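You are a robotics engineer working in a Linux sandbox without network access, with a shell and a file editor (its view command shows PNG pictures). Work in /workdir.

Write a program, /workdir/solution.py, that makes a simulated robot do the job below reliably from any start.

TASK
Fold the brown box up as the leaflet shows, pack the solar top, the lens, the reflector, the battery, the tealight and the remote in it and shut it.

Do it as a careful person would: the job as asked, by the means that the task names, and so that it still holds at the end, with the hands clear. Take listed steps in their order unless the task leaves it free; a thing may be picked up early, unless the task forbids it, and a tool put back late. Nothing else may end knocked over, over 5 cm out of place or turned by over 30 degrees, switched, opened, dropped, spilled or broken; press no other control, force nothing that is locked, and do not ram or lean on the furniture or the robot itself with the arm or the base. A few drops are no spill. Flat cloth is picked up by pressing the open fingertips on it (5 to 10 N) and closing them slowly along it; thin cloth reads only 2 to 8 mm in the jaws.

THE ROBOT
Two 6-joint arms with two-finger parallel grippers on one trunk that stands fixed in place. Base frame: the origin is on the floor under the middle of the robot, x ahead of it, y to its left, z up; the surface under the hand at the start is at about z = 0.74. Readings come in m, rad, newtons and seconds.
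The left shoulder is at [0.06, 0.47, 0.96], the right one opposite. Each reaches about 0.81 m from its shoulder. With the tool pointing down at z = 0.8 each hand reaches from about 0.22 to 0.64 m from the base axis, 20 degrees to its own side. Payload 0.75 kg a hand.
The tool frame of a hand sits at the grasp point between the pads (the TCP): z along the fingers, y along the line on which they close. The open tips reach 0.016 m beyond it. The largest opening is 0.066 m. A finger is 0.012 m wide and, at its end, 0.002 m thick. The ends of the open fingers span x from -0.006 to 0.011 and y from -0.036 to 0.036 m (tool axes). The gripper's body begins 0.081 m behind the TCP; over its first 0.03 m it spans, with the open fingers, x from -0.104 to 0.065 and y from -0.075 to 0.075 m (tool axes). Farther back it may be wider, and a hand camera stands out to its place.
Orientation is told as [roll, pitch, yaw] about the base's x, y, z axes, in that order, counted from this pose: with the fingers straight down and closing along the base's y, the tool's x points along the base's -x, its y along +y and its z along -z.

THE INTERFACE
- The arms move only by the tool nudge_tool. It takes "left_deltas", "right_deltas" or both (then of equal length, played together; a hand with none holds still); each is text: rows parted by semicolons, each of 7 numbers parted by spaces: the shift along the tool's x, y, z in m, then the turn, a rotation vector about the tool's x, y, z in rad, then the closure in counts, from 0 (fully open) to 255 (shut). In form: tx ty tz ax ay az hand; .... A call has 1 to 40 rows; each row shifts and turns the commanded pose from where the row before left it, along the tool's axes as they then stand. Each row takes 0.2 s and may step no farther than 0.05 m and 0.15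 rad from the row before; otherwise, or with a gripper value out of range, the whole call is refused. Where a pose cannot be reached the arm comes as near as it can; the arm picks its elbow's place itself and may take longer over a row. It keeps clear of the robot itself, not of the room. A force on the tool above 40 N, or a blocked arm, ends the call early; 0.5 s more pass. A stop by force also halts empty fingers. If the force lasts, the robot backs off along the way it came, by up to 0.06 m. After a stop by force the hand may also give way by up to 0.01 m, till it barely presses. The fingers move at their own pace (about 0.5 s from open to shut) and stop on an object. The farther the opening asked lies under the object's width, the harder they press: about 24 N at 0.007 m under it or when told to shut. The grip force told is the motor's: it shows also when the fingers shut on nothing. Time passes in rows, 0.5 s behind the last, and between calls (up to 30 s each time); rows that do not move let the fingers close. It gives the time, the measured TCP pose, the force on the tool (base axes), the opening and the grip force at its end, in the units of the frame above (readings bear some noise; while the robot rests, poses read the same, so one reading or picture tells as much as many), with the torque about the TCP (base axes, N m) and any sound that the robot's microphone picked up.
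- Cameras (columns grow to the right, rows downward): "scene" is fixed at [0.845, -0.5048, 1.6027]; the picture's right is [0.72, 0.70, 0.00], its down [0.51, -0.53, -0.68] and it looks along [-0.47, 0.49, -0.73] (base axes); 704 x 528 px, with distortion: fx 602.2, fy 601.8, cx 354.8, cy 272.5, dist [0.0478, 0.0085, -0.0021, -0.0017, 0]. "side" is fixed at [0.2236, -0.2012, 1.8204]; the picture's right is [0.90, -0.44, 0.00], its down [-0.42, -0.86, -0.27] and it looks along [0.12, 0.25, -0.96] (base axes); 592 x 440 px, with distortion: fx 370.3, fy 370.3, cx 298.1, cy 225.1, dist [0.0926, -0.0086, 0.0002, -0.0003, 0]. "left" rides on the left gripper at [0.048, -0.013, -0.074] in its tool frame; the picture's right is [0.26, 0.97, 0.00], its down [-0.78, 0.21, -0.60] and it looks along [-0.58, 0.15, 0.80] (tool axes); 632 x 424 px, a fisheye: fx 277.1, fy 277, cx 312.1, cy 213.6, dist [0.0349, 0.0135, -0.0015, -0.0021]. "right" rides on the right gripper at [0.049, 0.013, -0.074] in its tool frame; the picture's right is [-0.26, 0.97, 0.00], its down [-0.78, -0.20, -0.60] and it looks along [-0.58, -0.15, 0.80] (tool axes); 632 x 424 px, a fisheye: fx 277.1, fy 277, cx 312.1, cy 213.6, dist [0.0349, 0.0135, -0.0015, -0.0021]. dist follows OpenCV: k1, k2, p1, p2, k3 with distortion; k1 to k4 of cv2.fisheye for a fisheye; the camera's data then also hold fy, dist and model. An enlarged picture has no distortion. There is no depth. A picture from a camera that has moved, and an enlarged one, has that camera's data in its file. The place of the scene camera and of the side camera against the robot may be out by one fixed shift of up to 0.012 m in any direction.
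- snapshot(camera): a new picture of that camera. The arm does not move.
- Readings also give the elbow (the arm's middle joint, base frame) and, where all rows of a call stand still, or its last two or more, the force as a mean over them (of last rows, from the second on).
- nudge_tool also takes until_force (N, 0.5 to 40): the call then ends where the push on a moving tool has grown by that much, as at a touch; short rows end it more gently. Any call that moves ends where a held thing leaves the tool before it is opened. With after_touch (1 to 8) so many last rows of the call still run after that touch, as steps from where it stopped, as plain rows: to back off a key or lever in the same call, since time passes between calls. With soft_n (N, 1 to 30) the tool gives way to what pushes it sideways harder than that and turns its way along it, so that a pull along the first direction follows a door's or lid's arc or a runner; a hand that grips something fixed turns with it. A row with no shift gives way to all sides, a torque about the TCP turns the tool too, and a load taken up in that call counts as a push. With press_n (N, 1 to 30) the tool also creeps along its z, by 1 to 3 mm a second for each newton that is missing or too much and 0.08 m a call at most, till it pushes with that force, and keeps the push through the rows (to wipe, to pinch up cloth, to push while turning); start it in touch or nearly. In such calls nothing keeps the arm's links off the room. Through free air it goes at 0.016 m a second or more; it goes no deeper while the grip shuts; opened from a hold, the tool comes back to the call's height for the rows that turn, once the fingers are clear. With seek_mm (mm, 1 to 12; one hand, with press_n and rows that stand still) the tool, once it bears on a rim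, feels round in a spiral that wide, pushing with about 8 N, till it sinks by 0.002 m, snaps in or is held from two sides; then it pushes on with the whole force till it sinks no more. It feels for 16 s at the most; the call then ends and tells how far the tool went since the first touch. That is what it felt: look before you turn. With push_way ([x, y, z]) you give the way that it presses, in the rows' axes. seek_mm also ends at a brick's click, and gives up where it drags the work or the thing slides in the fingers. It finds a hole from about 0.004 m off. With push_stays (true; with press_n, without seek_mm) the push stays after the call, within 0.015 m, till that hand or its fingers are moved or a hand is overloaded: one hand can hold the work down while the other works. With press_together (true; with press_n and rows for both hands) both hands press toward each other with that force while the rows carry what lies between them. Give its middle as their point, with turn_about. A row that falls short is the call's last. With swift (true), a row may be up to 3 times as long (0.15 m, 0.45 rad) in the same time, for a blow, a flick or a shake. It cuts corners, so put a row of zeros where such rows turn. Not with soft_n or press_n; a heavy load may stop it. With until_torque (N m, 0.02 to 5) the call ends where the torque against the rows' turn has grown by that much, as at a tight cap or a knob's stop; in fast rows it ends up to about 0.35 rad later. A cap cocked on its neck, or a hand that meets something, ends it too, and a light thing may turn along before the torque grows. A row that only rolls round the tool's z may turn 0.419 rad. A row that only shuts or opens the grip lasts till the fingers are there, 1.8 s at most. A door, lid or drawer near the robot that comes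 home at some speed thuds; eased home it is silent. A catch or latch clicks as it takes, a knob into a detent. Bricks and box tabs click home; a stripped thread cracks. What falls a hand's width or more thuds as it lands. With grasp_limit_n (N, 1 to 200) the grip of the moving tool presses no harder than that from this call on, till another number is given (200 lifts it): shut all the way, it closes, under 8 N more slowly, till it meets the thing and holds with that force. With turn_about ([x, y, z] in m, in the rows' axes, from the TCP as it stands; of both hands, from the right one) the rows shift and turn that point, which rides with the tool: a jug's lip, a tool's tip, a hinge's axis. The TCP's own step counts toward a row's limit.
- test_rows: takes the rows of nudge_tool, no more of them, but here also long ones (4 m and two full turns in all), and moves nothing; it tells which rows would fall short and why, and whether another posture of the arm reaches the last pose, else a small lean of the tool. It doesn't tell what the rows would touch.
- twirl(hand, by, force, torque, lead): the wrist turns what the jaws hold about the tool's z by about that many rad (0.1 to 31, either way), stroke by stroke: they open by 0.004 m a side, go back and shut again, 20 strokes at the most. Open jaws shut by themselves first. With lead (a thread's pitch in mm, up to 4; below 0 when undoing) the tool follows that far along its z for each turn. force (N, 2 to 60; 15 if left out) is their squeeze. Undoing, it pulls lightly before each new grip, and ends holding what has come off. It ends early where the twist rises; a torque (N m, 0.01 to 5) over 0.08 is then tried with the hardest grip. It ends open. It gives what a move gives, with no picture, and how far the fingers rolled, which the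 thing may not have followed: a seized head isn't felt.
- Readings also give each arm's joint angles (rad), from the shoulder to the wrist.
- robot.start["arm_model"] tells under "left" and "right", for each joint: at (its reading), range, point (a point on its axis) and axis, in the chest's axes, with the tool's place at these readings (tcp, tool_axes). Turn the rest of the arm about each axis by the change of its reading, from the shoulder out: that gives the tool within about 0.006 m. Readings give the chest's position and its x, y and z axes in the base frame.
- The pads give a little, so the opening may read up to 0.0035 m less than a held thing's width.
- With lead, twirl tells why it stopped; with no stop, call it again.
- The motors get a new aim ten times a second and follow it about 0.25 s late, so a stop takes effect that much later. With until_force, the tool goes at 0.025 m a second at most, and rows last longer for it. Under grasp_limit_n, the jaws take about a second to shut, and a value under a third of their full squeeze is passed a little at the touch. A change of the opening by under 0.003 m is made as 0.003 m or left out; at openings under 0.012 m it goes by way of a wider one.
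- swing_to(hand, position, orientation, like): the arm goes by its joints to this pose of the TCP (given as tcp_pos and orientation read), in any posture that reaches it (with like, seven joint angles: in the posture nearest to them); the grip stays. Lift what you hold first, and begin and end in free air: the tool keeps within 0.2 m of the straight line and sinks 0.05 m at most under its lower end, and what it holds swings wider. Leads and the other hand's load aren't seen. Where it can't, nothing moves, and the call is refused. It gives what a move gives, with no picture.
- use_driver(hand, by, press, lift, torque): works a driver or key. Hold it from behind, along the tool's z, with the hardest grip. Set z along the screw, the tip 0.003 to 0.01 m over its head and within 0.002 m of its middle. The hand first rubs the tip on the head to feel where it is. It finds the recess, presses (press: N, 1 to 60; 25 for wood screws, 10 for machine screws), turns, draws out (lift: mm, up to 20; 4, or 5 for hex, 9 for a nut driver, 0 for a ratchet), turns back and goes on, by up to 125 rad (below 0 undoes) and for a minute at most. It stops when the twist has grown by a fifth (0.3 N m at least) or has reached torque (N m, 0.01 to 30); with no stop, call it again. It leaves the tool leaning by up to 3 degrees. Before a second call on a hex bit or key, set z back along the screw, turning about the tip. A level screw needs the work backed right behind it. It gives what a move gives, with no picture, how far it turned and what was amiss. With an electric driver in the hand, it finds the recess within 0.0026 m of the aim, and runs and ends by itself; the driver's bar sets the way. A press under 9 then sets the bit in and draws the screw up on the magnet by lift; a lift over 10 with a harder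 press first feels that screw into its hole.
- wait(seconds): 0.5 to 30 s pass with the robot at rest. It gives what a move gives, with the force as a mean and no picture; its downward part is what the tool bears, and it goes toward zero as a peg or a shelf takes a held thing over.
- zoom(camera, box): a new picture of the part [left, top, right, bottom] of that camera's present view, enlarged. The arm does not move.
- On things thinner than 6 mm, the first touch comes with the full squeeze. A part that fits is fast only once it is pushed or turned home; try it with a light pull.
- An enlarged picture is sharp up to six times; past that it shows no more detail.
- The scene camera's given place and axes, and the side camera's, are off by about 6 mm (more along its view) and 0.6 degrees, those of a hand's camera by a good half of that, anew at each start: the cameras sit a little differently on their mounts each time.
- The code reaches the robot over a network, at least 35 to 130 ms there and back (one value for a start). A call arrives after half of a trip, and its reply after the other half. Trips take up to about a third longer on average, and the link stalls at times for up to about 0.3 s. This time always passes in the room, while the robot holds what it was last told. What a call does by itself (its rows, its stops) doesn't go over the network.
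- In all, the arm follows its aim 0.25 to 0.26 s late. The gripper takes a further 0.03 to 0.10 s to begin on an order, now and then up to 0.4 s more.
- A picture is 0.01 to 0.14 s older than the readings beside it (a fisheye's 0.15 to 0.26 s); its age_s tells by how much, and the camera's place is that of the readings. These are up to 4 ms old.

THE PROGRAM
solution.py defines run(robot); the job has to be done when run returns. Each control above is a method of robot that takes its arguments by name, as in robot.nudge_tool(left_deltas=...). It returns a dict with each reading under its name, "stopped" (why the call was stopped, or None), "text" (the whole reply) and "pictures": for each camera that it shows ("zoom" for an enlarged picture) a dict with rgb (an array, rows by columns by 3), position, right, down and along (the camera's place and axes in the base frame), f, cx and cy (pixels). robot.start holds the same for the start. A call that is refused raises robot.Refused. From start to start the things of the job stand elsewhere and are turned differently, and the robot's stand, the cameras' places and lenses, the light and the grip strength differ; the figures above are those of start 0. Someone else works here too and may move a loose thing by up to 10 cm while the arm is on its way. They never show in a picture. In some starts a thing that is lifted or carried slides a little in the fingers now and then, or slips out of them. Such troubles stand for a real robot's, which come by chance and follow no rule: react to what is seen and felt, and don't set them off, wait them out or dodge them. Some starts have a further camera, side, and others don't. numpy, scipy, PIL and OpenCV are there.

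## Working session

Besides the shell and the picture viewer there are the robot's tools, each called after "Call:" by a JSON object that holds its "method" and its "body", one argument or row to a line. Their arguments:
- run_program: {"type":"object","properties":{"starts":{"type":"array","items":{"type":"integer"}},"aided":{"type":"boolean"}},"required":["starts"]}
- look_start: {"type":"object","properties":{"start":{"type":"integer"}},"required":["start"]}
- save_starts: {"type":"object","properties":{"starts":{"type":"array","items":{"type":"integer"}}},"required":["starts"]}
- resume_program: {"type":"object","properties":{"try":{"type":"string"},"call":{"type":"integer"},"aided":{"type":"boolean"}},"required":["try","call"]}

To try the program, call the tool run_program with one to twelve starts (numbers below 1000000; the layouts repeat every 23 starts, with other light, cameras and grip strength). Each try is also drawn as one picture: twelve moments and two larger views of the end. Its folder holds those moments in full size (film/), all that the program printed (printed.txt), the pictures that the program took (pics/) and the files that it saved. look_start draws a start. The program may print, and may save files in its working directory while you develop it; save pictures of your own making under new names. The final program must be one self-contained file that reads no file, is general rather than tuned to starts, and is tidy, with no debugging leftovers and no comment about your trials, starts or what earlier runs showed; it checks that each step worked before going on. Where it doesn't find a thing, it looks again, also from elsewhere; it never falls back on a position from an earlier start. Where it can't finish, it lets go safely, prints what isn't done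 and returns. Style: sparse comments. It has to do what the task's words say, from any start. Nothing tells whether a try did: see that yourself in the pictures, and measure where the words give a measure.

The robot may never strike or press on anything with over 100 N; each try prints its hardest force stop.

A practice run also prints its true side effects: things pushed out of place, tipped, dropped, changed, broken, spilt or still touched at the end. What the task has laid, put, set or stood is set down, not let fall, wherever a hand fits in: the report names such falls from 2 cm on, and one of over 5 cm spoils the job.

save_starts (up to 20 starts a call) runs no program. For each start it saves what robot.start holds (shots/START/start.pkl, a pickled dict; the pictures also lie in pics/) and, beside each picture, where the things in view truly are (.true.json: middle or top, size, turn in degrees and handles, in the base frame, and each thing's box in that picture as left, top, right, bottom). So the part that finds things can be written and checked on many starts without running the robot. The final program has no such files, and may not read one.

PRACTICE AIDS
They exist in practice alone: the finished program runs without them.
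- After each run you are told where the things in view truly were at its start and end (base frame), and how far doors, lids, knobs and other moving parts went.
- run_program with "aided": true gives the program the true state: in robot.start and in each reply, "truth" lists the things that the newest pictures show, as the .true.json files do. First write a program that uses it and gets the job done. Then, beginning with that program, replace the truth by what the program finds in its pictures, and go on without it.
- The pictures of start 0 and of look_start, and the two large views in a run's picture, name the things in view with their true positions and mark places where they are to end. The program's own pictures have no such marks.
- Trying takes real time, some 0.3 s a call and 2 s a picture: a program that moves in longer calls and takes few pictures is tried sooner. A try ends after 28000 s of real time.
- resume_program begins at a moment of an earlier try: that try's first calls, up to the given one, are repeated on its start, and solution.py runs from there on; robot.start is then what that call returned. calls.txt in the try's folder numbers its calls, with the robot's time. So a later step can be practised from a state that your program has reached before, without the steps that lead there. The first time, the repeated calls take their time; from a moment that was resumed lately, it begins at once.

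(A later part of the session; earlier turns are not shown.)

```bash
cd /workdir/dev; cat a_core.py; cat a_vis.py
```

```text
import re

import cv2
import numpy as np
from scipy.ndimage import map_coordinates
from scipy.optimize import least_squares
from scipy.spatial.transform import Rotation

X, Y, Z = np.eye(3)
inv = np.linalg.inv
DOWN = np.diag([-1., 1., -1.])
UPPER_ARM, FOREARM, HAND = .3059, .3, .1998
UPPER_BEND = np.arctan2(.3, .06)
JOINT_LOW = np.array([-3.0, -1.78, .07, -3.0, -1.8, -3.0])
JOINT_HIGH = np.array([3.0, 1.19, 3.07, 3.0, 2.16, 3.0])
JOINT_FRICTION = np.array([.0035, .012, .0075, .004, .004, .004])
JOINT_STIFFNESS = np.array([110., 265., 230., 60., 80., 15.])
OPEN = .066
TABLE, CARD = .74, .003


class Trouble(Exception):
    pass


def unit(v):
    v = np.asarray(v, float)
    return v / np.linalg.norm(v)


def polar(degrees):
    return np.array([np.cos(np.radians(degrees)), 0, np.sin(np.radians(degrees))])


def pose(R=np.eye(3), p=(0, 0, 0)):
    T = np.eye(4)
    T[:3, :3], T[:3, 3] = R, p
    return T


def shift(*p):
    return pose(p=np.hstack(p))


def rot(axis, degrees):
    return Rotation.from_rotvec(unit(axis) * np.radians(degrees)).as_matrix()


def turn(axis, degrees, about=(0, 0, 0)):
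    R = rot(axis, degrees)
    return pose(R, np.asarray(about) - R @ about)


def from_vector(v):
    return pose(Rotation.from_rotvec(v[3:]).as_matrix(), v[:3])


def to_vector(T):
    return np.r_[T[:3, 3], Rotation.from_matrix(T[:3, :3]).as_rotvec()]


def apply(T, points):
    return np.asarray(points, float) @ T[:3, :3].T + T[:3, 3]


def facing(z, y):
    """Tool axes with the fingers along z, closing as nearly along y as can be."""
    z = unit(z)
    y = unit(np.asarray(y, float) - np.dot(y, z) * z)
    return np.array([np.cross(y, z), y, z]).T


def fingertip(side=0, gap=0.):
    return np.array([.006, side * gap / 2, .016])


def tool_at(R, place, point=fingertip()):
    return pose(R, np.asarray(place, float) - R @ point)


class Arm:
    """Kinematics of one arm, its calibration and the state of its joints' friction."""

    def __init__(self, name, reply):
        self.name = name
        self.shoulder = np.array(reply['arm_model'][name]['point'][1]) + reply['chest position']
        self.signs = np.array([-1, 1, 1, -1, 1, -1]) if name == 'left' else np.ones(6)
        self.offsets, self.mount, self.eye = np.zeros(6), np.eye(4), None
        self.gap = reply[name + '_finger_gap']
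        self.trim = np.zeros(6)
        self.read(reply)
        self.restart()

    def read(self, reply):
        self.q = np.array(reply[self.name + '_joint angles'])[[0, 1, 3, 4, 5, 6]] * self.signs
        R = Rotation.from_euler('xyz', reply[self.name + '_orientation']).as_matrix() @ DOWN
        self.reading = pose(R, reply[self.name + '_tcp_pos'])
        self.opening = reply[self.name + '_finger_gap']

    def restart(self):
        self.sent, self.aim, self.way = self.reading, self.q, np.zeros(6)

    def forward(self, q):
        rise, dip = UPPER_BEND - q[1], q[1] + q[2] - np.pi / 2
        r = UPPER_ARM * np.cos(rise) + FOREARM * np.cos(dip)
        z = UPPER_ARM * np.sin(rise) - FOREARM * np.sin(dip)
        R = (Rotation.from_euler('ZY', [q[0], dip]) * Rotation.from_euler('XYX', q[3:])).as_matrix() @ rot(Y, 90)
        return pose(R, self.shoulder + [r * np.cos(q[0]), r * np.sin(q[0]), z] + HAND * R[:, 2])

    def true(self, q):
        return self.mount @ self.forward(q + self.offsets)

    def solve(self, T, near=None):
        """Joint readings that put the real tool at T, or None."""
        T = inv(self.mount) @ T
        w = T[:3, 3] - HAND * T[:3, 2] - self.shoulder
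        r, d = np.hypot(w[0], w[1]), np.linalg.norm(w)
        if not .1 < d < UPPER_ARM + FOREARM - .003:
            return None
        waist = np.arctan2(w[1], w[0])
        rise = np.arctan2(w[2], r) + np.arccos((UPPER_ARM ** 2 + d * d - FOREARM ** 2) / (2 * UPPER_ARM * d))
        dip = -np.arctan2(w[2] - UPPER_ARM * np.sin(rise), r - UPPER_ARM * np.cos(rise))
        M = Rotation.from_euler('ZY', [waist, dip]).as_matrix().T @ T[:3, :3] @ rot(Y, -90)
        a, b, c = Rotation.from_matrix(M).as_euler('XYX')
        if near is not None and np.cos(a - near[3]) < 0:
            a, b, c = a - np.copysign(np.pi, a), -b, c - np.copysign(np.pi, c)
        q = np.array([waist, UPPER_BEND - rise, dip + np.pi / 2 - UPPER_BEND + rise, a, b, c]) - self.offsets
        return q if np.all((q > JOINT_LOW) & (q < JOINT_HIGH)) else None

    def reach(self, T, near=None):
        q = self.solve(T, near)
        if q is None:
            raise Trouble(f'the {self.name} hand cannot reach {np.round(T[:3, 3], 3)}')
        return q

    def order(self, q):
        """The pose to command so that sag and friction leave the joints at q."""
        self.way = np.clip(self.way + (q - self.aim) / .001, -1, 1)
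        self.aim = q
        upper, fore = UPPER_ARM * np.cos(UPPER_BEND - q[1]), FOREARM * np.sin(q[1] + q[2])
        sag = np.array([0, .004 + .045 * upper + .025 * fore, .025 * fore, 0, 0, 0])
        return self.forward(q + JOINT_FRICTION * self.way - sag + self.trim)

    def pushing(self, T, force, point=fingertip()):
        """The pose to aim at so that the point of a tool held up at T pushes with that force."""
        q = self.reach(T)
        J = np.array([apply(self.true(q + e * 1e-5), point) - apply(T, point) for e in np.eye(6)]) / 1e-5
        return self.true(q + J @ force / JOINT_STIFFNESS)

    @property
    def now(self):
        return self.true(self.q)

    @property
    def goal(self):
        return self.true(self.aim)

    def tip(self, side=0):
        return apply(self.now, fingertip(side, self.opening))


class Rig:
    def __init__(self, robot):
        self.robot, self.clicks = robot, 0
        self.left, self.right = self.arms = [Arm(name, robot.start) for name in ('left', 'right')]

    def call(self, control, **arguments):
        reply = getattr(self.robot, control)(**arguments)
        self.clicks += ' '.join(re.findall(r'heard:.*', reply['text'])).count('click')
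        for arm in self.arms:
            arm.read(reply)
        return reply

    def swing(self, arm, T):
        q = arm.reach(T)
        sent = arm.order(q)
        angles = Rotation.from_matrix(sent[:3, :3] @ DOWN).as_euler('xyz')
        like = np.insert(q * arm.signs, 2, 0)
        self.call('swing_to', hand=arm.name, position=sent[:3, 3].tolist(), orientation=angles.tolist(), like=like.tolist())
        arm.sent = sent

    def move(self, ways, step=.03, **options):
        """Takes each arm through its waypoints: poses, or (pose, gap) pairs. False where a force stopped it."""
        ways = {arm: [w if isinstance(w, tuple) else (w, None) for w in way] for arm, way in ways.items()}
        length = max(map(len, ways.values()))
        last = {arm: (arm.goal, arm.gap, arm.aim) for arm in ways}
        plan = {arm: [] for arm in ways}
        for i in range(length):
            targets = {arm: way[min(i, len(way) - 1)] for arm, way in ways.items()}
            moves = {arm: to_vector(inv(last[arm][0]) @ targets[arm][0]) for arm in ways}
            count = max(max(np.linalg.norm(v[:3]) / step, np.linalg.norm(v[3:]) / min(.09, step * 10)) for v in moves.values())
            count = max(1, int(np.ceil(count - .01)))
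            for arm, (T, gap) in targets.items():
                start, first_gap, q = last[arm]
                gap = first_gap if gap is None else gap
                for t in np.arange(1, count + 1) / count:
                    q = arm.reach(start @ from_vector(moves[arm] * t), q)
                    plan[arm].append((q, first_gap + t * (gap - first_gap)))
                last[arm] = T, gap, q
        return self.play(plan, **options)

    def play(self, plan, **options):
        """Runs rows of (joints, gap) for each arm."""
        done, length = 0, max(map(len, plan.values()))
        while done < length:
            texts = {}
            for arm, rows in plan.items():
                lines = []
                for q, arm.gap in rows[done:done + 40]:
                    sent = arm.order(q)
                    closure = int(np.clip(round(255 * (1 - arm.gap / OPEN)), 0, 255))
                    step = to_vector(inv(arm.sent) @ sent)
                    step /= max(1, np.linalg.norm(step[:3]) / .049, np.linalg.norm(step[3:]) / .148)
                    lines.append(' '.join(f'{v:.6f}' for v in step) + f' {closure}')
                    arm.sent = arm.sent @ from_vector(step)
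                texts[arm.name + '_deltas'] = ';'.join(lines)
            stopped = self.call('nudge_tool', **texts, **options)['stopped']
            if not stopped:
                done += 40
                continue
            print('stopped:', stopped)  # note(
            for arm in plan:
                arm.restart()
            row = re.search(r'row (\d+)', stopped)
            if not (row and 'left the tool' in stopped):
                return False
            done += int(row[1])
        return True

    def travel(self, goals):
        """Takes arms through free air by their joints, each to a pose or a (pose, gap) pair."""
        goals = {arm: goal if isinstance(goal, tuple) else (goal, arm.gap) for arm, goal in goals.items()}
        ends = {arm: arm.reach(T) for arm, (T, _) in goals.items()}
        count = max(np.abs(q - arm.aim) @ [.5, .5, .4, .25, .3, .25] for arm, q in ends.items())
        shares = np.linspace(0, 1, int(count / .04) + 3)[1:]
        plan = {arm: [(arm.aim + t * (q - arm.aim), goals[arm][1]) for t in shares] for arm, q in ends.items()}
        if not self.play(plan):
            raise Trouble('a hand met something on its way')
        for arm, (T, _) in goals.items():
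            if np.abs(arm.q - arm.aim).max() > .04:
                print('resync', arm.name, arm.q - arm.aim)  # note(
                self.swing(arm, T)

    def settle(self, arms, tolerance=.001, tries=4):
        """In free air: corrects what the friction model left over."""
        goals = {arm: arm.goal for arm in arms}
        for _ in range(tries):
            off = [arm for arm in arms if np.linalg.norm(apply(goals[arm], fingertip()) - arm.tip()) > tolerance]
            if not off:
                return
            for arm in off:
                arm.trim = np.clip(arm.trim + .8 * (arm.aim - arm.q), -.015, .015)
                arm.aim = arm.q
            self.move({arm: [goals[arm]] for arm in off})

    def look(self, camera, pause=.6):
        if pause:
            self.call('wait', seconds=pause)
        reply = self.robot.snapshot(camera=camera)
        arm = {a.name: a for a in self.arms}.get(camera)
        return View(reply['pictures'][camera], camera, arm)


class View:
    """A picture with its camera. T is the camera's pose: x right, y down, z along."""

    def __init__(self, picture, name, arm=None):
        self.name, self.arm, self.rgb = name, arm, picture['rgb']
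        self.model, self.dist = picture.get('model'), picture.get('dist')
        self.focal = np.array([picture['f'], picture.get('fy', picture['f'])])
        self.centre = np.array([picture['cx'], picture['cy']])
        u, _, v = np.linalg.svd(np.array([picture['right'], picture['down'], picture['along']]).T)
        self.T = pose(u @ v, picture['position'])
        if arm:
            if arm.eye is None:
                arm.eye = arm.first_eye = inv(arm.reading) @ self.T
            self.q = arm.q
            self.T = arm.now @ arm.eye
        self.read_colours()

    def read_colours(self):
        """Maps of colour and light against the table's, and of card (1), table (-1) and what is too dark to tell."""
        rgb = cv2.GaussianBlur(self.rgb.astype(np.float32), (0, 0), .7) + 4
        uv = self.project(np.stack(np.meshgrid(np.arange(.25, .6, .01), np.arange(-.55, .5, .01), TABLE), -1).reshape(-1, 3))
        seen = rgb[tuple(uv[self.inside(uv)].astype(int).T[::-1])]
        seen = np.vstack([seen, rgb[::40, ::40].reshape(-1, 3)])
        seen = seen[seen.mean(1) > .6 * np.percentile(seen.mean(1), 85)]
        hue = np.log(seen[:, 0] / seen[:, 2])
        self.colour = rgb / np.median(seen[hue < np.percentile(hue, 10) + .08], 0)
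        self.light, self.brown = self.colour.mean(2), self.colour[..., 0] - self.colour[..., 2]
        card = np.clip((np.log(self.colour[..., 0] / self.colour[..., 2]) - .25) / .12, -1, 1)
        self.dark = ((self.light < .5) & (self.brown < .08)).astype(np.float32)
        self.card = card * (1 - self.dark)

    def project(self, points, T=None):
        p = apply(inv(self.T if T is None else T), points)
        xy, z = p[..., :2], p[..., 2:]
        if self.model == 'fisheye':
            r = np.linalg.norm(xy, axis=-1, keepdims=True) + 1e-12
            a = np.arctan2(r, z)
            xy = xy / r * a * np.polyval([*self.dist[::-1], 1], a * a)
        else:
            xy = xy / np.maximum(z, 1e-3)
            if self.model:
                k1, k2, p1, p2, k3 = self.dist
                x, y = xy[..., 0], xy[..., 1]
                r = x * x + y * y
                g = 1 + r * (k1 + r * (k2 + r * k3))
                xy = np.stack([x * g + 2 * p1 * x * y + p2 * (r + 2 * x * x), y * g + p1 * (r + 2 * y * y) + 2 * p2 * x * y], -1)
        return xy * self.focal + self.centre

    def inside(self, uv, margin=4):
        return np.all((uv > margin) & (uv < np.array(self.rgb.shape[1::-1]) - 1 - margin), -1)


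def sample(image, uv):
    return map_coordinates(image, [uv[..., 1], uv[..., 0]], order=1, mode='nearest')


HALF_OUTLINE = [(0, .2135), (.039, .2135), (.040, .2165), (.071, .2165), (.073, .2135), (.0945, .2135), (.098, .1615), (.1045, .161),
                (.140, .161), (.150, .141), (.150, .104), (.1515, .103), (.1515, -.103), (.150, -.104), (.150, -.141), (.140, -.161),
                (.1045, -.161), (.098, -.164), (.106, -.1665), (.113, -.1715), (.122, -.182), (.131, -.195), (.139, -.210), (.139, -.337),
                (.098, -.353), (.097, -.3605), (.091, -.3605), (.080, -.403), (0, -.403)]


def outline(step=.006):
    """Points on the flat blank's upper rim, and the outward direction at each."""
    corners = np.array(HALF_OUTLINE + [(-x, y) for x, y in HALF_OUTLINE[-2:0:-1]])
    points, normals = [], []
    for a, b in zip(corners, np.roll(corners, -1, 0)):
        length = np.linalg.norm(b - a)
        if length > .009:
            count = int(length / step)
            for t in (np.arange(count) + .5) / count:
                points.append([*(a + t * (b - a)), CARD])
                normals.append(unit([a[1] - b[1], b[0] - a[0], 0]))
    return np.array(points), np.array(normals)


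def sight_blank(view, T, spans=(30, 25, 20, 12, 6, 3, 3)):
    """The camera's pose against the flat blank, from the guess T, with its information matrix and the count of rim points that fit."""
    rgb = view.rgb.astype(np.float32)
    brown, grey = cv2.GaussianBlur(rgb[..., 0] - rgb[..., 2], (0, 0), .7), rgb.mean(2)
    rim, outward = outline()
    for span in spans:
        uv = view.project(rim, T)
        along = view.project(rim + 1e-4 * np.cross(Z, outward), T) - uv
        normal = along[:, ::-1] * [1, -1] / np.linalg.norm(along, axis=1)[:, None]
        normal *= np.sign((normal * (view.project(rim + 1e-4 * outward, T) - uv)).sum(1))[:, None]
        s = np.arange(-span - 4, span + 4.01, .5)
        line = uv[:, None] + s[None, :, None] * normal[:, None]
        b, g = sample(brown, line), sample(grey, line)
        drop = (b[:, 6:-10] - b[:, 10:-6]) * (g[:, 16:] > .6 * g[:, :-16])
        i, k = np.arange(len(uv)), np.clip(drop.argmax(1), 1, drop.shape[1] - 2)
        before, peak, after = drop[i, k - 1], drop[i, k], drop[i, k + 1]
        found = s[8 + k] + .5 * np.clip(.5 * (before - after) / np.minimum(before - 2 * peak + after, -1e-6), -1, 1)
        ok = (peak > 12) & view.inside(uv)
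        target = (uv + found[:, None] * normal)[ok]

        def misses(T):
            return ((view.project(rim[ok], T) - target) * normal[ok]).sum(1)

        for _ in range(5):
            r = misses(T)
            J = np.array([(misses(T @ from_vector(e * 1e-5)) - r) / 1e-5 for e in np.eye(6)]).T
            weighted = J.T / (1 + (r / max(span / 6, .5)) ** 2)
            T = T @ from_vector(-np.linalg.solve(weighted @ J + np.diag([10] * 3 + [.3] * 3) * span ** 2, weighted @ r))
    return T, weighted @ J, int((abs(r) < 1).sum())


def whitener(information):
    spread = inv(information + np.eye(6)) + np.diag([.0004 ** 2] * 3 + [.002 ** 2] * 3)
    return np.linalg.cholesky(inv(spread)).T


def calibrate(arm, sightings):
    """Fits the arm's joint offsets, mount and camera mount to (joints, camera pose, whitener) triples."""
    spread = np.r_[[.035] * 6, [.008] * 3, [.005] * 3, [.003] * 3, [.006] * 3]

    def misses(x):
        v = x * spread
        arm.offsets = v[:6]
        arm.mount = shift(arm.shoulder) @ from_vector(v[6:12]) @ shift(-arm.shoulder)
        arm.eye = arm.first_eye @ from_vector(v[12:])
        return np.concatenate([W @ to_vector(inv(T) @ arm.true(q) @ arm.eye) for q, T, W in sightings] + [x])

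    fit = least_squares(misses, np.zeros(18), loss='soft_l1', f_scale=2)
    return misses(fit.x)
```

```bash
cd /workdir/dev; cat a_fold.py
```

```text
def corner(side=0, gap=0.):
    """The fingertip's corner that is lowest when the hand leans towards its camera."""
    return np.array([.011, side * gap / 2, .016])


def hinge(x, y, heading):
    """A crease's frame on the flat blank: x runs out along the flap, z up."""
    return pose(rot(Z, heading), (x, y, CARD / 2))


def stance(arm, H, lean, tilt=0):
    """Tool axes that close along H's x, point back along it by tilt and lean to the shoulder; and which finger is outermost."""
    side = np.sign((arm.shoulder - H[:3, 3]) @ H[:3, 1])
    return H[:3, :3] @ rot(Y, tilt) @ rot(X, -side * lean) @ rot(Z, -side * 90) @ DOWN, side


class Hold:
    """One hand that pins the card to the table."""

    def __init__(self, rig, arm, B, spot, lean=35, force=20, hover=.005):
        self.rig, self.arm, self.force, self.hover = rig, arm, force, hover
        self.T = tool_at(stance(arm, B, lean)[0], apply(B, [*spot, CARD]), corner())
        rig.travel({arm: (shift(0, 0, .09) @ self.T, .012)})
        rig.move({arm: [shift(0, 0, hover) @ self.T]}, step=.02)
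        rig.settle([arm], .002)

    def against(self, push):
        return self.arm.pushing(self.T, -.45 * push * [1, 1, 0] - self.force * Z, corner())

    def press(self):
        self.rig.move({self.arm: [self.against(0 * Z)]}, step=.005)
        return self

    def release(self, height=.09):
        self.rig.move({self.arm: [shift(0, 0, self.hover) @ self.T]}, step=.008)
        self.rig.move({self.arm: [shift(0, 0, height) @ self.T]})


class Fold:
    """One hand that pushes a flap over, from where its rim stands a little off the table."""

    def __init__(self, rig, arm, H, reach, start, lean=35, tilt=8):
        self.rig, self.arm, self.H, self.reach, self.start = rig, arm, H, reach, start
        self.R, self.side = stance(arm, H, lean, tilt)
        self.slope, self.depth, self.floor = 83 - tilt, .008 if tilt < 20 else .01, 0

    def hover(self):
        self.rig.travel({self.arm: (shift(0, 0, .09) @ self.tool(self.start, .008 * X), self.gap(self.start))})
        return self

    def touch(self):
        self.rig.move({self.arm: [self.tool(self.start, .008 * X)]}, step=.015)
        self.rig.settle([self.arm], .0015)
        self.rig.move({self.arm: [self.tool(self.start)]}, step=.004)
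        return self

    def gap(self, angle):
        return np.interp(angle, [30, 60, 110, 150], [OPEN, .025, .025, .014])

    def point(self, angle):
        return corner(self.side, self.gap(angle))

    def place(self, angle):
        edge, face = self.reach * polar(angle) - CARD / 2 * polar(angle + 90), polar(max(angle, self.slope))
        return edge - face * min(self.depth, (edge[2] - self.floor) / face[2])

    def tool(self, angle, off=0 * X):
        return tool_at(self.R, apply(self.H, self.place(angle) + off), self.point(angle))

    def push(self, hold, top, dwell=4):
        rig, arm, bias, angle = self.rig, self.arm, 0 * X, self.start
        for goal in [*np.arange(angle + 2, top - 3, 10), top, top, top]:
            ways = {arm: [], hold.arm: []}
            for angle in (angle + goal) / 2, goal:
                way = polar(max(angle + 90, self.slope + 85))
                force = self.H[:3, :3] @ way * (min(2.5 + .135 * angle, 7) if self.slope > 60 else 7) / (way @ polar(angle + 90))
                ways[arm].append((arm.pushing(self.tool(angle, bias), force, self.point(angle)), self.gap(angle)))
                ways[hold.arm].append(hold.against(force))
            if not rig.move(ways, step=.005):
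                break
            if goal == top:
                rig.call('wait', seconds=dwell)
            miss = apply(inv(self.H) @ arm.now, self.point(angle)) - self.place(angle)
            bias = bias - .6 * miss
            note(rig, f' a {angle} e {1000*miss@polar(angle):.1f} {1000*miss@polar(angle+90):.1f} b {1000*bias@polar(angle):.1f} {1000*bias@polar(angle+90):.1f}', 'side|wing|flap')
        back = [self.tool(a) for a in np.arange(angle, .5 * top, -10)] + [self.tool(.5 * top, .008 * X)]
        rig.move({arm: back + [shift(0, 0, .05) @ back[-1]], hold.arm: [hold.against(0 * Z)]}, step=.008)


def drag(rig, B, G):
    """Presses both hands on the flat blank and slides it towards G."""
    spots = {rig.left: (0, .13), rig.right: (.02, -.2)}

    def tool(arm, share, z=CARD):
        place = apply(B @ from_vector(share * to_vector(inv(B) @ G)), [*spots[arm], z])
        return tool_at(stance(arm, shift(B[:3, 3]), 25)[0], place, corner())

    force = {arm: 4 * unit((tool(arm, 1) - tool(arm, 0))[:3, 3]) - 12 * Z for arm in spots}
    rig.travel({arm: (tool(arm, 0, .07), .02) for arm in spots})
    rig.move({arm: [tool(arm, 0, .008)] for arm in spots}, step=.015)
    rig.settle(rig.arms, .002)
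    rig.move({arm: [arm.pushing(tool(arm, 0), -12 * Z, corner())] for arm in spots}, step=.005)
    rig.move({arm: [arm.pushing(tool(arm, t), force[arm], corner()) for t in (.1, .5, 1.3, 1.3)] for arm in spots}, step=.008)
    rig.move({arm: [shift(0, 0, .004) @ arm.now, shift(0, 0, .07) @ arm.now] for arm in spots}, step=.01)


def crease_side(rig, B, sx, flat, top=40):
    """Pins one side and lifts the blank by its other edge, which leaves the pinned side a little raised."""
    holder, arm = rig.arms[::-sx]
    H, reach = B @ hinge(sx * .1015, -.015, 90 + 90 * sx), .253
    hold = Hold(rig, holder, B, (sx * .122, -.015), 32).press()
    R, side = stance(arm, H, 32, 12 if flat else 8)
    point, squeeze = corner(side, OPEN), 11 if flat else 6

    def push(*steps, step=.003):
        forces = [H[:3, :3] @ force for _, force in steps]
        rig.move({arm: [arm.pushing(tool_at(R, apply(H, place), point), force, point) for (place, _), force in zip(steps, forces)],
                  holder: [hold.against(force) for force in forces]}, step=step)
        return apply(inv(H) @ arm.now, point)

    def lifted(angle, share=1):
        return first + reach * (polar(angle) - X), share * ((.5 + .04 * angle) * polar(angle + 90) - squeeze * polar(angle))

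    rig.travel({arm: (tool_at(R, apply(H, [reach + .008, 0, .07]), point), OPEN)})
    rig.move({arm: [tool_at(R, apply(H, [reach + .007, 0, .005]), point)]}, step=.01)
    rig.settle([arm], .002)
    floor = push(([reach + .005, 0, -CARD / 2], -(5 if flat else 1) * Z))[2]
    first = push(([reach - .002, 0, floor], [-4, 0, -5] if flat else [-2, 0, 0]))
    first = push((first, [-squeeze, 0, -3 * flat]))
    note(rig, f' in {1000*first}', 'side')
    for angle in range(10, top + 1, 10):
        miss = push(lifted(angle - 8), lifted(angle - 5), lifted(angle), step=.006) - lifted(angle)[0]
        note(rig, f' a {angle} e {1000*miss@polar(angle):.1f} {1000*miss@polar(angle+90):.1f}', 'side')
        if miss @ polar(angle) < -.012:
            break
    rig.call('wait', seconds=5)
    low = max(.5 * (angle - 15), 3)
    push(*[lifted(a, .6) for a in np.linspace(angle, low, 5)], (lifted(low)[0] + .015 * X, 0 * X), step=.01)
    rig.move({arm: [shift(0, 0, .04) @ arm.goal]})
    hold.release()


def fold_side(rig, B, sx, start, top):
    holder, arm = rig.arms[::sx]
    hold = Hold(rig, holder, B, (-sx * .065, -.01), 33).press()
    Fold(rig, arm, B @ hinge(sx * .1015, -.005, 90 - 90 * sx), .05, start).hover().touch().push(hold, top)
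    hold.release()


def fold_ears(rig, B, sy, ears, top):
    holder, arm = rig.arms[::-sy]
    hold = Hold(rig, holder, B, (0, -sy * .08), 30, 15).press()
    for sx, angle in ears.items():
        fold_ear(rig, arm, B, sx, sy, top, max(angle, 0) - 25)
    hold.release()


def crease_front(rig, B, top=42):
    """Pins the front wall and tips the tray about its crease, which leaves the wall a little raised."""
    arm, hold = rig.right, Hold(rig, rig.left, B, (0, .14)).press()
    T = pinch(rig, arm, tool_at(stance(arm, B, 25)[0], apply(B, [-.1015, -.055, .028])))

    def tipped(angle):
        tip = apply(B @ turn(X, -angle, [0, .1065, CARD / 2]) @ inv(B) @ T, fingertip())
        return tool_at(rot(B[:3, 0], -.65 * angle) @ T[:3, :3], tip)

    rig.move({arm: [arm.pushing(tipped(a), 2 * Z) for a in np.linspace(0, top, 8)]}, step=.012)
    rig.call('wait', seconds=6)
    note(rig, f'tipped gap {1000*arm.opening:.1f}', 'wall|side')
    rig.move({arm: [tipped(a) for a in np.linspace(top, 10, 6)]}, step=.012)
    let_go(rig, arm, tipped(12))
    hold.release()


def finger_hull(R, side, gap, depth):
    """Corners of the part of a finger that lies less than depth above its tip, from the tip."""
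    tip = (np.array([[x, side * (gap / 2 + y), .016] for x in (.001, .011) for y in (0, .002)]) - corner(side, gap)) @ R.T
    root = (np.array([[x, side * (gap / 2 + y), -.049] for x in (-.027, .029) for y in (.008, .027)]) - corner(side, gap)) @ R.T
    return np.vstack([tip, tip + (root - tip) * ((depth - tip[:, 2:]) / (root - tip)[:, 2:])])


def fold_ear(rig, arm, B, sx, sy, top=158, start=-25):
    """Swings an ear of an upright side inwards, pushing low on it so that the side stays up."""
    pivot = np.array([sx * .1015, sy * .103, 0])
    R, side = stance(arm, B @ hinge(*pivot[:2], 90 - 90 * sx), 25)
    point = corner(side, OPEN)

    def push(angle):
        return np.array([-sx * np.cos(np.radians(angle)), -sy * np.sin(np.radians(angle)), 0])

    def place(angle, clear=0):
        along = np.array([-sx * np.sin(np.radians(angle)), sy * np.cos(np.radians(angle)), 0])
        height = np.interp(angle, [60, 120], [.012, .028])
        hull = finger_hull(B[:3, :3].T @ R, side, OPEN, .048 - height)
        reaches = hull @ push(angle)
        touch = np.average(hull, 0, np.exp(reaches / .002))
        return pivot + (.043 - touch @ along) * along - (reaches.max() + CARD / 2 + clear) * push(angle) + height * Z

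    def tool(angle, clear=0, off=0 * X):
        return tool_at(R, apply(B, place(angle, clear) + off), point)

    rig.travel({arm: (shift(0, 0, .07) @ tool(start, .008), OPEN)})
    rig.move({arm: [tool(start, .008)]}, step=.015)
    rig.settle([arm], .002)
    bias, angle = 0 * X, start
    for goal in [*np.arange(20, top - 5, 30), top, top, top]:
        angles = np.linspace(angle, goal, 4)[1:]
        rig.move({arm: [arm.pushing(tool(a, 0, bias), B[:3, :3] @ push(a) * np.clip(a / 20, 0, 2), point) for a in angles]}, step=.006)
        angle = goal
        if goal == top:
            rig.call('wait', seconds=3)
        miss = apply(inv(B) @ arm.now, point) - place(angle)
        bias = bias - .6 * miss
        note(rig, f' a {angle} e {1000*miss}', ('N' if sx<0 else 'F')+'('+('f' if sy>0 else 'b')+'ear|side)')
        if np.linalg.norm(miss) > .01:
            break
    back = [tool(a) for a in np.arange(angle, 80, -10)] + [tool(80, .004)]
    rig.move({arm: back + [shift(0, 0, .06) @ back[-1]]}, step=.01)


def roll_front(rig, B):
    """Raises the front wall and rolls the inner wall down over the ears with one finger, while the other comes to back the wall."""
    arm, H = rig.left, B @ hinge(-.01, .1065, 90)
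    hold = Hold(rig, rig.right, B, (.055, -.005), 38).press()
    stages = np.array([(8, 0, 0), (40, 11, 9), (90, 11, 9), (90, 13, 12), (90, 100, 13), (90, 90, 90)])

    def place(angle):
        wall, top, _ = (np.interp(angle, stages.sum(1), column) for column in stages.T)
        edge = .051 * polar(wall) + .007 * polar(wall + top) + .049 * polar(angle) - CARD / 2 * polar(angle + 90)
        face = polar(max(angle, 84))
        return edge - face * (min(.012, edge[2] / face[2]) if angle < 90 else np.interp(angle, [215, 240], [.012, .005]))

    def grip(angle):
        tilt = np.interp(angle, [140, 160, 180, 200, 230], [32, 25, 12, 0, -7])
        R, outer = stance(arm, H, np.interp(angle, [40, 160], [0, 25]), tilt)
        backing = (np.interp(angle, [160, 190, 230], [.014, .002, -.001]) - place(max(angle, 160))[0]) / np.cos(np.radians(tilt))
        gap = backing * np.interp(angle, [70, 130], [0, 1])
        return R, corner(-outer, gap + np.interp(angle, [150, 200], [.004, 0])), gap

    def tool(angle, off=0 * X):
        R, point, _ = grip(angle)
        return tool_at(R, apply(H, place(angle) + off), point)

    rig.travel({arm: (shift(0, 0, .09) @ tool(8, .01 * X), 0)})
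    rig.move({arm: [tool(8, .01 * X)]}, step=.015)
    rig.settle([arm], .0015)
    rig.move({arm: [tool(8)]}, step=.004)
    bias, angle = 0 * X, 8
    for goal in range(15, 241, 15):
        ways = {arm: [], hold.arm: []}
        for angle in np.linspace(angle, goal, 4)[1:]:
            way = polar(max(angle + 90, 155))
            force = way * np.interp(angle, [8, 50, 110, 115, 200, 210], [1.5, 3.5, 3.5, 7, 8, 9]) / (way @ polar(angle + 90))
            force = H[:3, :3] @ np.minimum(force, [0, 0, np.inf])
            ways[arm].append((arm.pushing(tool(angle, bias), force, grip(angle)[1]), grip(angle)[2]))
            ways[hold.arm].append(hold.against(force))
        if not rig.move(ways, step=.006):
            break
        miss = apply(inv(H) @ arm.now, grip(angle)[1]) - place(angle)
        bias = bias - .6 * miss
        note(rig, f' a {angle:.0f} e {1000*miss[[0,2]]} b {1000*bias[[0,2]]} gap {1000*grip(angle)[2]:.0f} {1000*arm.opening:.0f}', 'wall|lid|inner')
    lock_front(rig, H, hold)
    hold.release()


def lock_front(rig, H, hold):
    """Squeezes the foot of the inner wall past its dead centre and lets the tabs find their slots."""
    arm = rig.left
    R, outer = stance(arm, H, 25, -5)

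    def go(x, z, gap, closure, down):
        point = corner(-outer, gap)
        T = arm.pushing(tool_at(R, apply(H, [x, 0, z]), point), -down * Z, point)
        rig.move({arm: [(T, closure), T], hold.arm: [hold.against(0 * Z)]}, step=.004)
        note(rig, f' lock {1000*apply(inv(H)@arm.now,corner(-outer,arm.opening))[[0,2]]} gap {1000*arm.opening:.1f}', 'fwall|top|inner')

    go(-.031, .0015, .033, .033, 8)
    go(-.0135, .007, .016, 0, 0)
    rig.call('wait', seconds=3)
    for closure, down in (0, 0), (0, 8), (.005, 8), (.008, 8), (.011, 8), (.014, 8):
        go(-.0095, .007, .009, closure, down)
    let_go(rig, arm, arm.now)


def seat_front(rig, B):
    """Squeezes the foot of the inner wall and eases off again, while the other hand presses the tabs down."""
    left, right = rig.arms
    T = tool_at(stance(right, B @ hinge(0, .1, 205), 3, 43)[0], apply(B, [-.085, .0995, .054]))
    held = take_front(rig, B, .072, .011)
    rig.travel({right: (shift(0, -.1, .06) @ T, 0)})
    note(rig, f' pinched {1000*left.opening:.1f}', 'fwall|top|inner')
    rig.move({right: [shift(0, 0, .02) @ T, shift(0, 0, .006) @ T]}, step=.015)
    rig.settle([right], .0015)
    rig.move({right: [right.pushing(T, -16 * Z)] * 2}, step=.004)
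    note(rig, f' pressed {1000*apply(inv(B),right.tip())}', 'fwall|top|inner')
    for closure in .005, .008, .011, .014:
        rig.move({left: [(held, closure), held]})
        note(rig, f' gap {1000*left.opening:.1f}', 'fwall|top|inner')
    rig.move({right: [shift(0, 0, .005) @ T, shift(0, 0, .02) @ T, shift(0, -.1, .06) @ T]}, step=.015)
    let_go(rig, left, held)


def pinch(rig, arm, T):
    rig.travel({arm: (shift(0, 0, .07) @ T, .03)})
    rig.move({arm: [T]}, step=.015)
    rig.settle([arm], .002)
    rig.move({arm: [(T, 0), T, T]})
    return T


def let_go(rig, arm, T):
    rig.move({arm: [(T, .03), T, shift(0, 0, .07) @ T]})


def take_front(rig, B, x=.002, z=.018):
    lean = np.interp(B[1, 3], [-.1, .1], [25, -3])
    return pinch(rig, rig.left, tool_at(stance(rig.left, B @ hinge(0, .103, 90), lean)[0], apply(B, [x, .103, z])))


def carry(rig, B, G):
    """Takes the tray by its front wall and slides it to G."""
    T = G @ inv(B) @ take_front(rig, B)
    rig.move({rig.left: [T]}, step=.008)
    rig.settle([rig.left], .002)
    let_go(rig, rig.left, T)


def slip_under(rig, B, T, run_up=.025, gap=OPEN):
    """Tilts the tray so that the lid leaves the table while the right hand's lower finger slides under it to T. The left hand keeps its grip."""
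    left, right = rig.arms
    outside = shift(-run_up * B[:3, 1]) @ T
    rig.travel({right: (shift(0, 0, .09) @ outside, gap)})
    rig.move({right: [outside]}, step=.015)
    held = take_front(rig, B)
    rig.move({left: [B @ turn(X, -15, [0, .106, 0]) @ inv(B) @ held] * 2}, step=.005)
    note(rig, ' tilted', 'wall|lid|inner')
    rig.move({right: [T]}, step=.01)
    rig.settle([right], .0015)
    rig.move({left: [held] * 2}, step=.005)
    note(rig, ' lowered', 'wall|lid|inner')
    return held


def raise_wing(rig, B, sx, top=45):
    """Slips a finger under the end of a wing and bends it up while the other hand pins the lid."""
    arm = rig.right
    R, lower = stance(arm, B @ hinge(0, 0, -90), 15 * (sx > 0), 45)
    point = fingertip(lower, OPEN)

    def place(angle):
        x, _, z = .033 * polar(angle)
        return np.array([sx * (.098 + x + .0086), -.323, max(z - .009, .003)])

    def tool(angle, off=0 * X):
        return tool_at(R, apply(B, place(angle) + off), point)

    let_go(rig, rig.left, slip_under(rig, B, tool(22), .035))
    hold = Hold(rig, rig.left, B, (sx * .03, -.265), 45, 20, .02)
    bias, angle = 0 * X, 22
    for goal in 22, 34, top, top:
        ways = {arm: [], hold.arm: []}
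        for angle in (angle + goal) / 2, goal:
            force = B[:3, :3] @ (9 * polar(angle + 90) * [sx, 0, 1] + 5 * Y)
            ways[arm].append(arm.pushing(tool(angle, bias), force, point))
            ways[hold.arm].append(hold.against(force))
        rig.move(ways, step=.004)
        if goal == top:
            rig.call('wait', seconds=2)
        miss = apply(inv(B) @ arm.now, point) - place(angle)
        bias = bias - .6 * miss
        note(rig, f' w {angle} e {1000*miss}', 'wall|lid|inner')
    rig.move({arm: [tool(20), tool(20, -.03 * Y), tool(20, .06 * Z - .04 * Y)], hold.arm: [hold.against(0 * Z)]}, step=.008)
    hold.release()


def fold_wing(rig, B, sx, start, top):
    fold = Fold(rig, rig.right, B @ hinge(sx * .098, -.315, 90 - 90 * sx), .041, start, 33 + 3 * sx).hover()
    hold = Hold(rig, rig.left, B, (.015, -.262), 47).press()
    fold.touch().push(hold, top)
    hold.release()


def fold_flap(rig, B, start, top):
    fold = Fold(rig, rig.right, B @ hinge(0, -.3605, -90), .0425, max(start, 12), 10, 40)
    if start > 25:
        fold.hover().touch()
    else:
        let_go(rig, rig.left, slip_under(rig, B, fold.tool(fold.start)))
    hold = Hold(rig, rig.left, B, (0, -.28), 45, 20, .015)
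    fold.push(hold, top, .5)
    hold.release()


def on_lid(angle, reach):
    """A place on the lid's outer face, in the back wall's hinge frame, when the lid points at that angle."""
    wall = np.interp(angle, [0, 23, 104], [0, 13, 90])
    return .0515 * polar(wall) + reach * polar(angle) - CARD / 2 * polar(angle + 90)


def under_lid(arm, H, angle, off=0 * X):
    return tool_at(stance(arm, H, 10, 45)[0], apply(H, on_lid(angle, .2025) - .03 * polar(max(angle, 68)) + off))


def raise_lid(rig, B):
    """Holds the tray and lifts the lid by its end till the back wall stands, then lets it come back to about where it rests."""
    arm, H = rig.right, B @ hinge(-.025, -.1065, -90)
    held = slip_under(rig, B, under_lid(arm, H, 11), .05, 0)
    rig.move({rig.left: [rig.left.pushing(B @ turn(X, 9, [0, .103, .018]) @ inv(B) @ held, -8 * Z)]}, step=.005)
    for angles in np.linspace(11, 60, 8), np.linspace(65, 115, 8):
        rig.move({arm: [arm.pushing(under_lid(arm, H, a), H[:3, :3] @ polar(a + 90) * 1.5) for a in angles]}, step=.012)
        note(rig, f' lid {angles[-1]}', 'wall|lid|inner')
    rig.call('wait', seconds=6)
    rig.move({arm: [under_lid(arm, H, a) for a in np.linspace(115, 55, 7)]}, step=.02)
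    let_go(rig, rig.left, held)


def span(arm, H, upper, lower, force=0 * X, lean=0):
    """The waypoint that has the fingertips at two places in H, pushing with that force."""
    across = np.subtract(lower, upper)
    R, side = stance(arm, H, lean, np.degrees(np.arctan2(-across[2], across[0])))
    gap = min(np.linalg.norm(across), OPEN)
    return arm.pushing(tool_at(R, apply(H, upper), fingertip(-side, gap)), H[:3, :3] @ force), gap


def upper_tip(arm, H):
    return apply(inv(H), arm.tip(-stance(arm, H, 0)[1]))


def shut_lid(rig, B):
    """The right hand brings the lid over and backs the box, while the left hand stops it sliding and then tucks the flap in."""
    left, right = rig.arms
    H, F = B @ hinge(-.025, -.1065, -90), B @ hinge(-.025, 0, 90)

    def place(angle):
        return on_lid(angle, np.interp(angle, [85, 100, 108], [.175, .09, .05]))

    def closer(angle, off=0 * X, push=0):
        force = polar(angle + 90) * np.interp(angle, [60, 85, 108, 115], [0, 1, 3.5, 7]) - push * X
        across = polar(np.interp(angle, [100, 120], [-45, -38])) * np.interp(angle, [108, 125], [1e-4, OPEN])
        if angle > 145:
            across = [.002, 0, .036] - place(angle)
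        return span(right, H, place(angle) + off, place(angle) + across + off, force, 10)

    def backstop(y, z, push=0):
        return span(left, F, [y, 0, z], [y, 0, z] + 1e-4 * polar(-45), -push * X)

    def on_top(rise):
        return [-.1065, 0, .0515] + .181 * polar(rise) + CARD / 2 * polar(rise + 90)

    def on_flap(rise, fold):
        return [-.1065, 0, .0515] + .2025 * polar(rise) + .028 * polar(rise - fold) + CARD / 2 * polar(rise - fold + 90)

    rig.travel({left: backstop(.135, .11)})
    rig.move({left: [backstop(.12, .04), backstop(.111, .038)]}, step=.012)
    bias, angle = 0 * X, 65
    for goal in 85, 100, 110, 125, 135, 145, 153, 153:
        angles = np.linspace(angle, goal, 4)[1:]
        rig.move({right: [closer(a, bias) for a in angles],
                  left: [backstop(.11, .038, np.interp(a, [70, 115, 150], [0, 5, 0])) for a in angles]}, step=.008)
        angle = goal
        miss = upper_tip(right, H) - place(angle)
        bias = bias - .6 * miss
        note(rig, f' a {angle} e {1000*miss[[0,2]]}', 'wall|lid|inner')
    wide = .064 * X
    rig.move({left: [backstop(.17, .045), backstop(.17, .19), span(left, F, on_top(38), on_top(38) + wide)]}, step=.02)
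    rig.move({left: [span(left, F, on_top(rise), on_top(rise) + wide, -Z) for rise in (28, 20)]}, step=.008)
    lead = on_top(20) - upper_tip(left, F)
    note(rig, f' caught {1000*lead}', 'wall|lid|inner')
    for rise, fold in (19, 55), (19, 72), (18, 87), (17, 98), (16, 104), (16, 104), (13, 103), (10, 101):
        force = polar(rise - fold - 90) * np.interp(fold, [58, 104], [0, 8]) - 3 * Z
        rig.move({left: [span(left, F, on_top(rise) + lead, on_flap(rise, fold) + lead, force)], right: [closer(angle, bias, -force[0])]}, step=.005)
        slip, miss = upper_tip(left, F) - on_top(rise), upper_tip(right, H) - place(angle)
        lead, bias = lead - .6 * slip, bias - .6 * miss * X
        note(rig, f' t {rise} {fold} {1000*slip[[0,2]]} {1000*miss[[0,2]]} gap {1000*left.gap:.0f} {1000*left.opening:.0f}', 'wall|lid|inner')
    rig.move({left: [span(left, F, on_top(9) + lead, on_top(9) + lead + .056 * polar(-22), -3 * Z)], right: [closer(angle, bias)]}, step=.005)
    note(rig, ' out', 'wall|lid|inner')
    pressed = span(left, F, on_top(0) + lead, on_top(0) + lead + .06 * polar(-22), -3 * Z)
    rig.move({left: [pressed], right: [closer(angle, bias, 2)]}, step=.004)
    note(rig, ' pressed', 'wall|lid|inner')
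    rig.call('wait', seconds=5)
    rig.move({right: [closer(angle, .015 * X), closer(angle, .05 * X + .08 * Z)]}, step=.008)
    note(rig, ' off', 'wall|lid|inner')
    rig.move({left: [span(left, F, on_top(3), on_top(3) + .06 * polar(-22))]}, step=.004)
    note(rig, ' eased', 'wall|lid|inner')
    rig.move({left: [shift(0, .1, .15) @ left.goal]})
    note(rig, ' free', 'wall|lid|inner')
```

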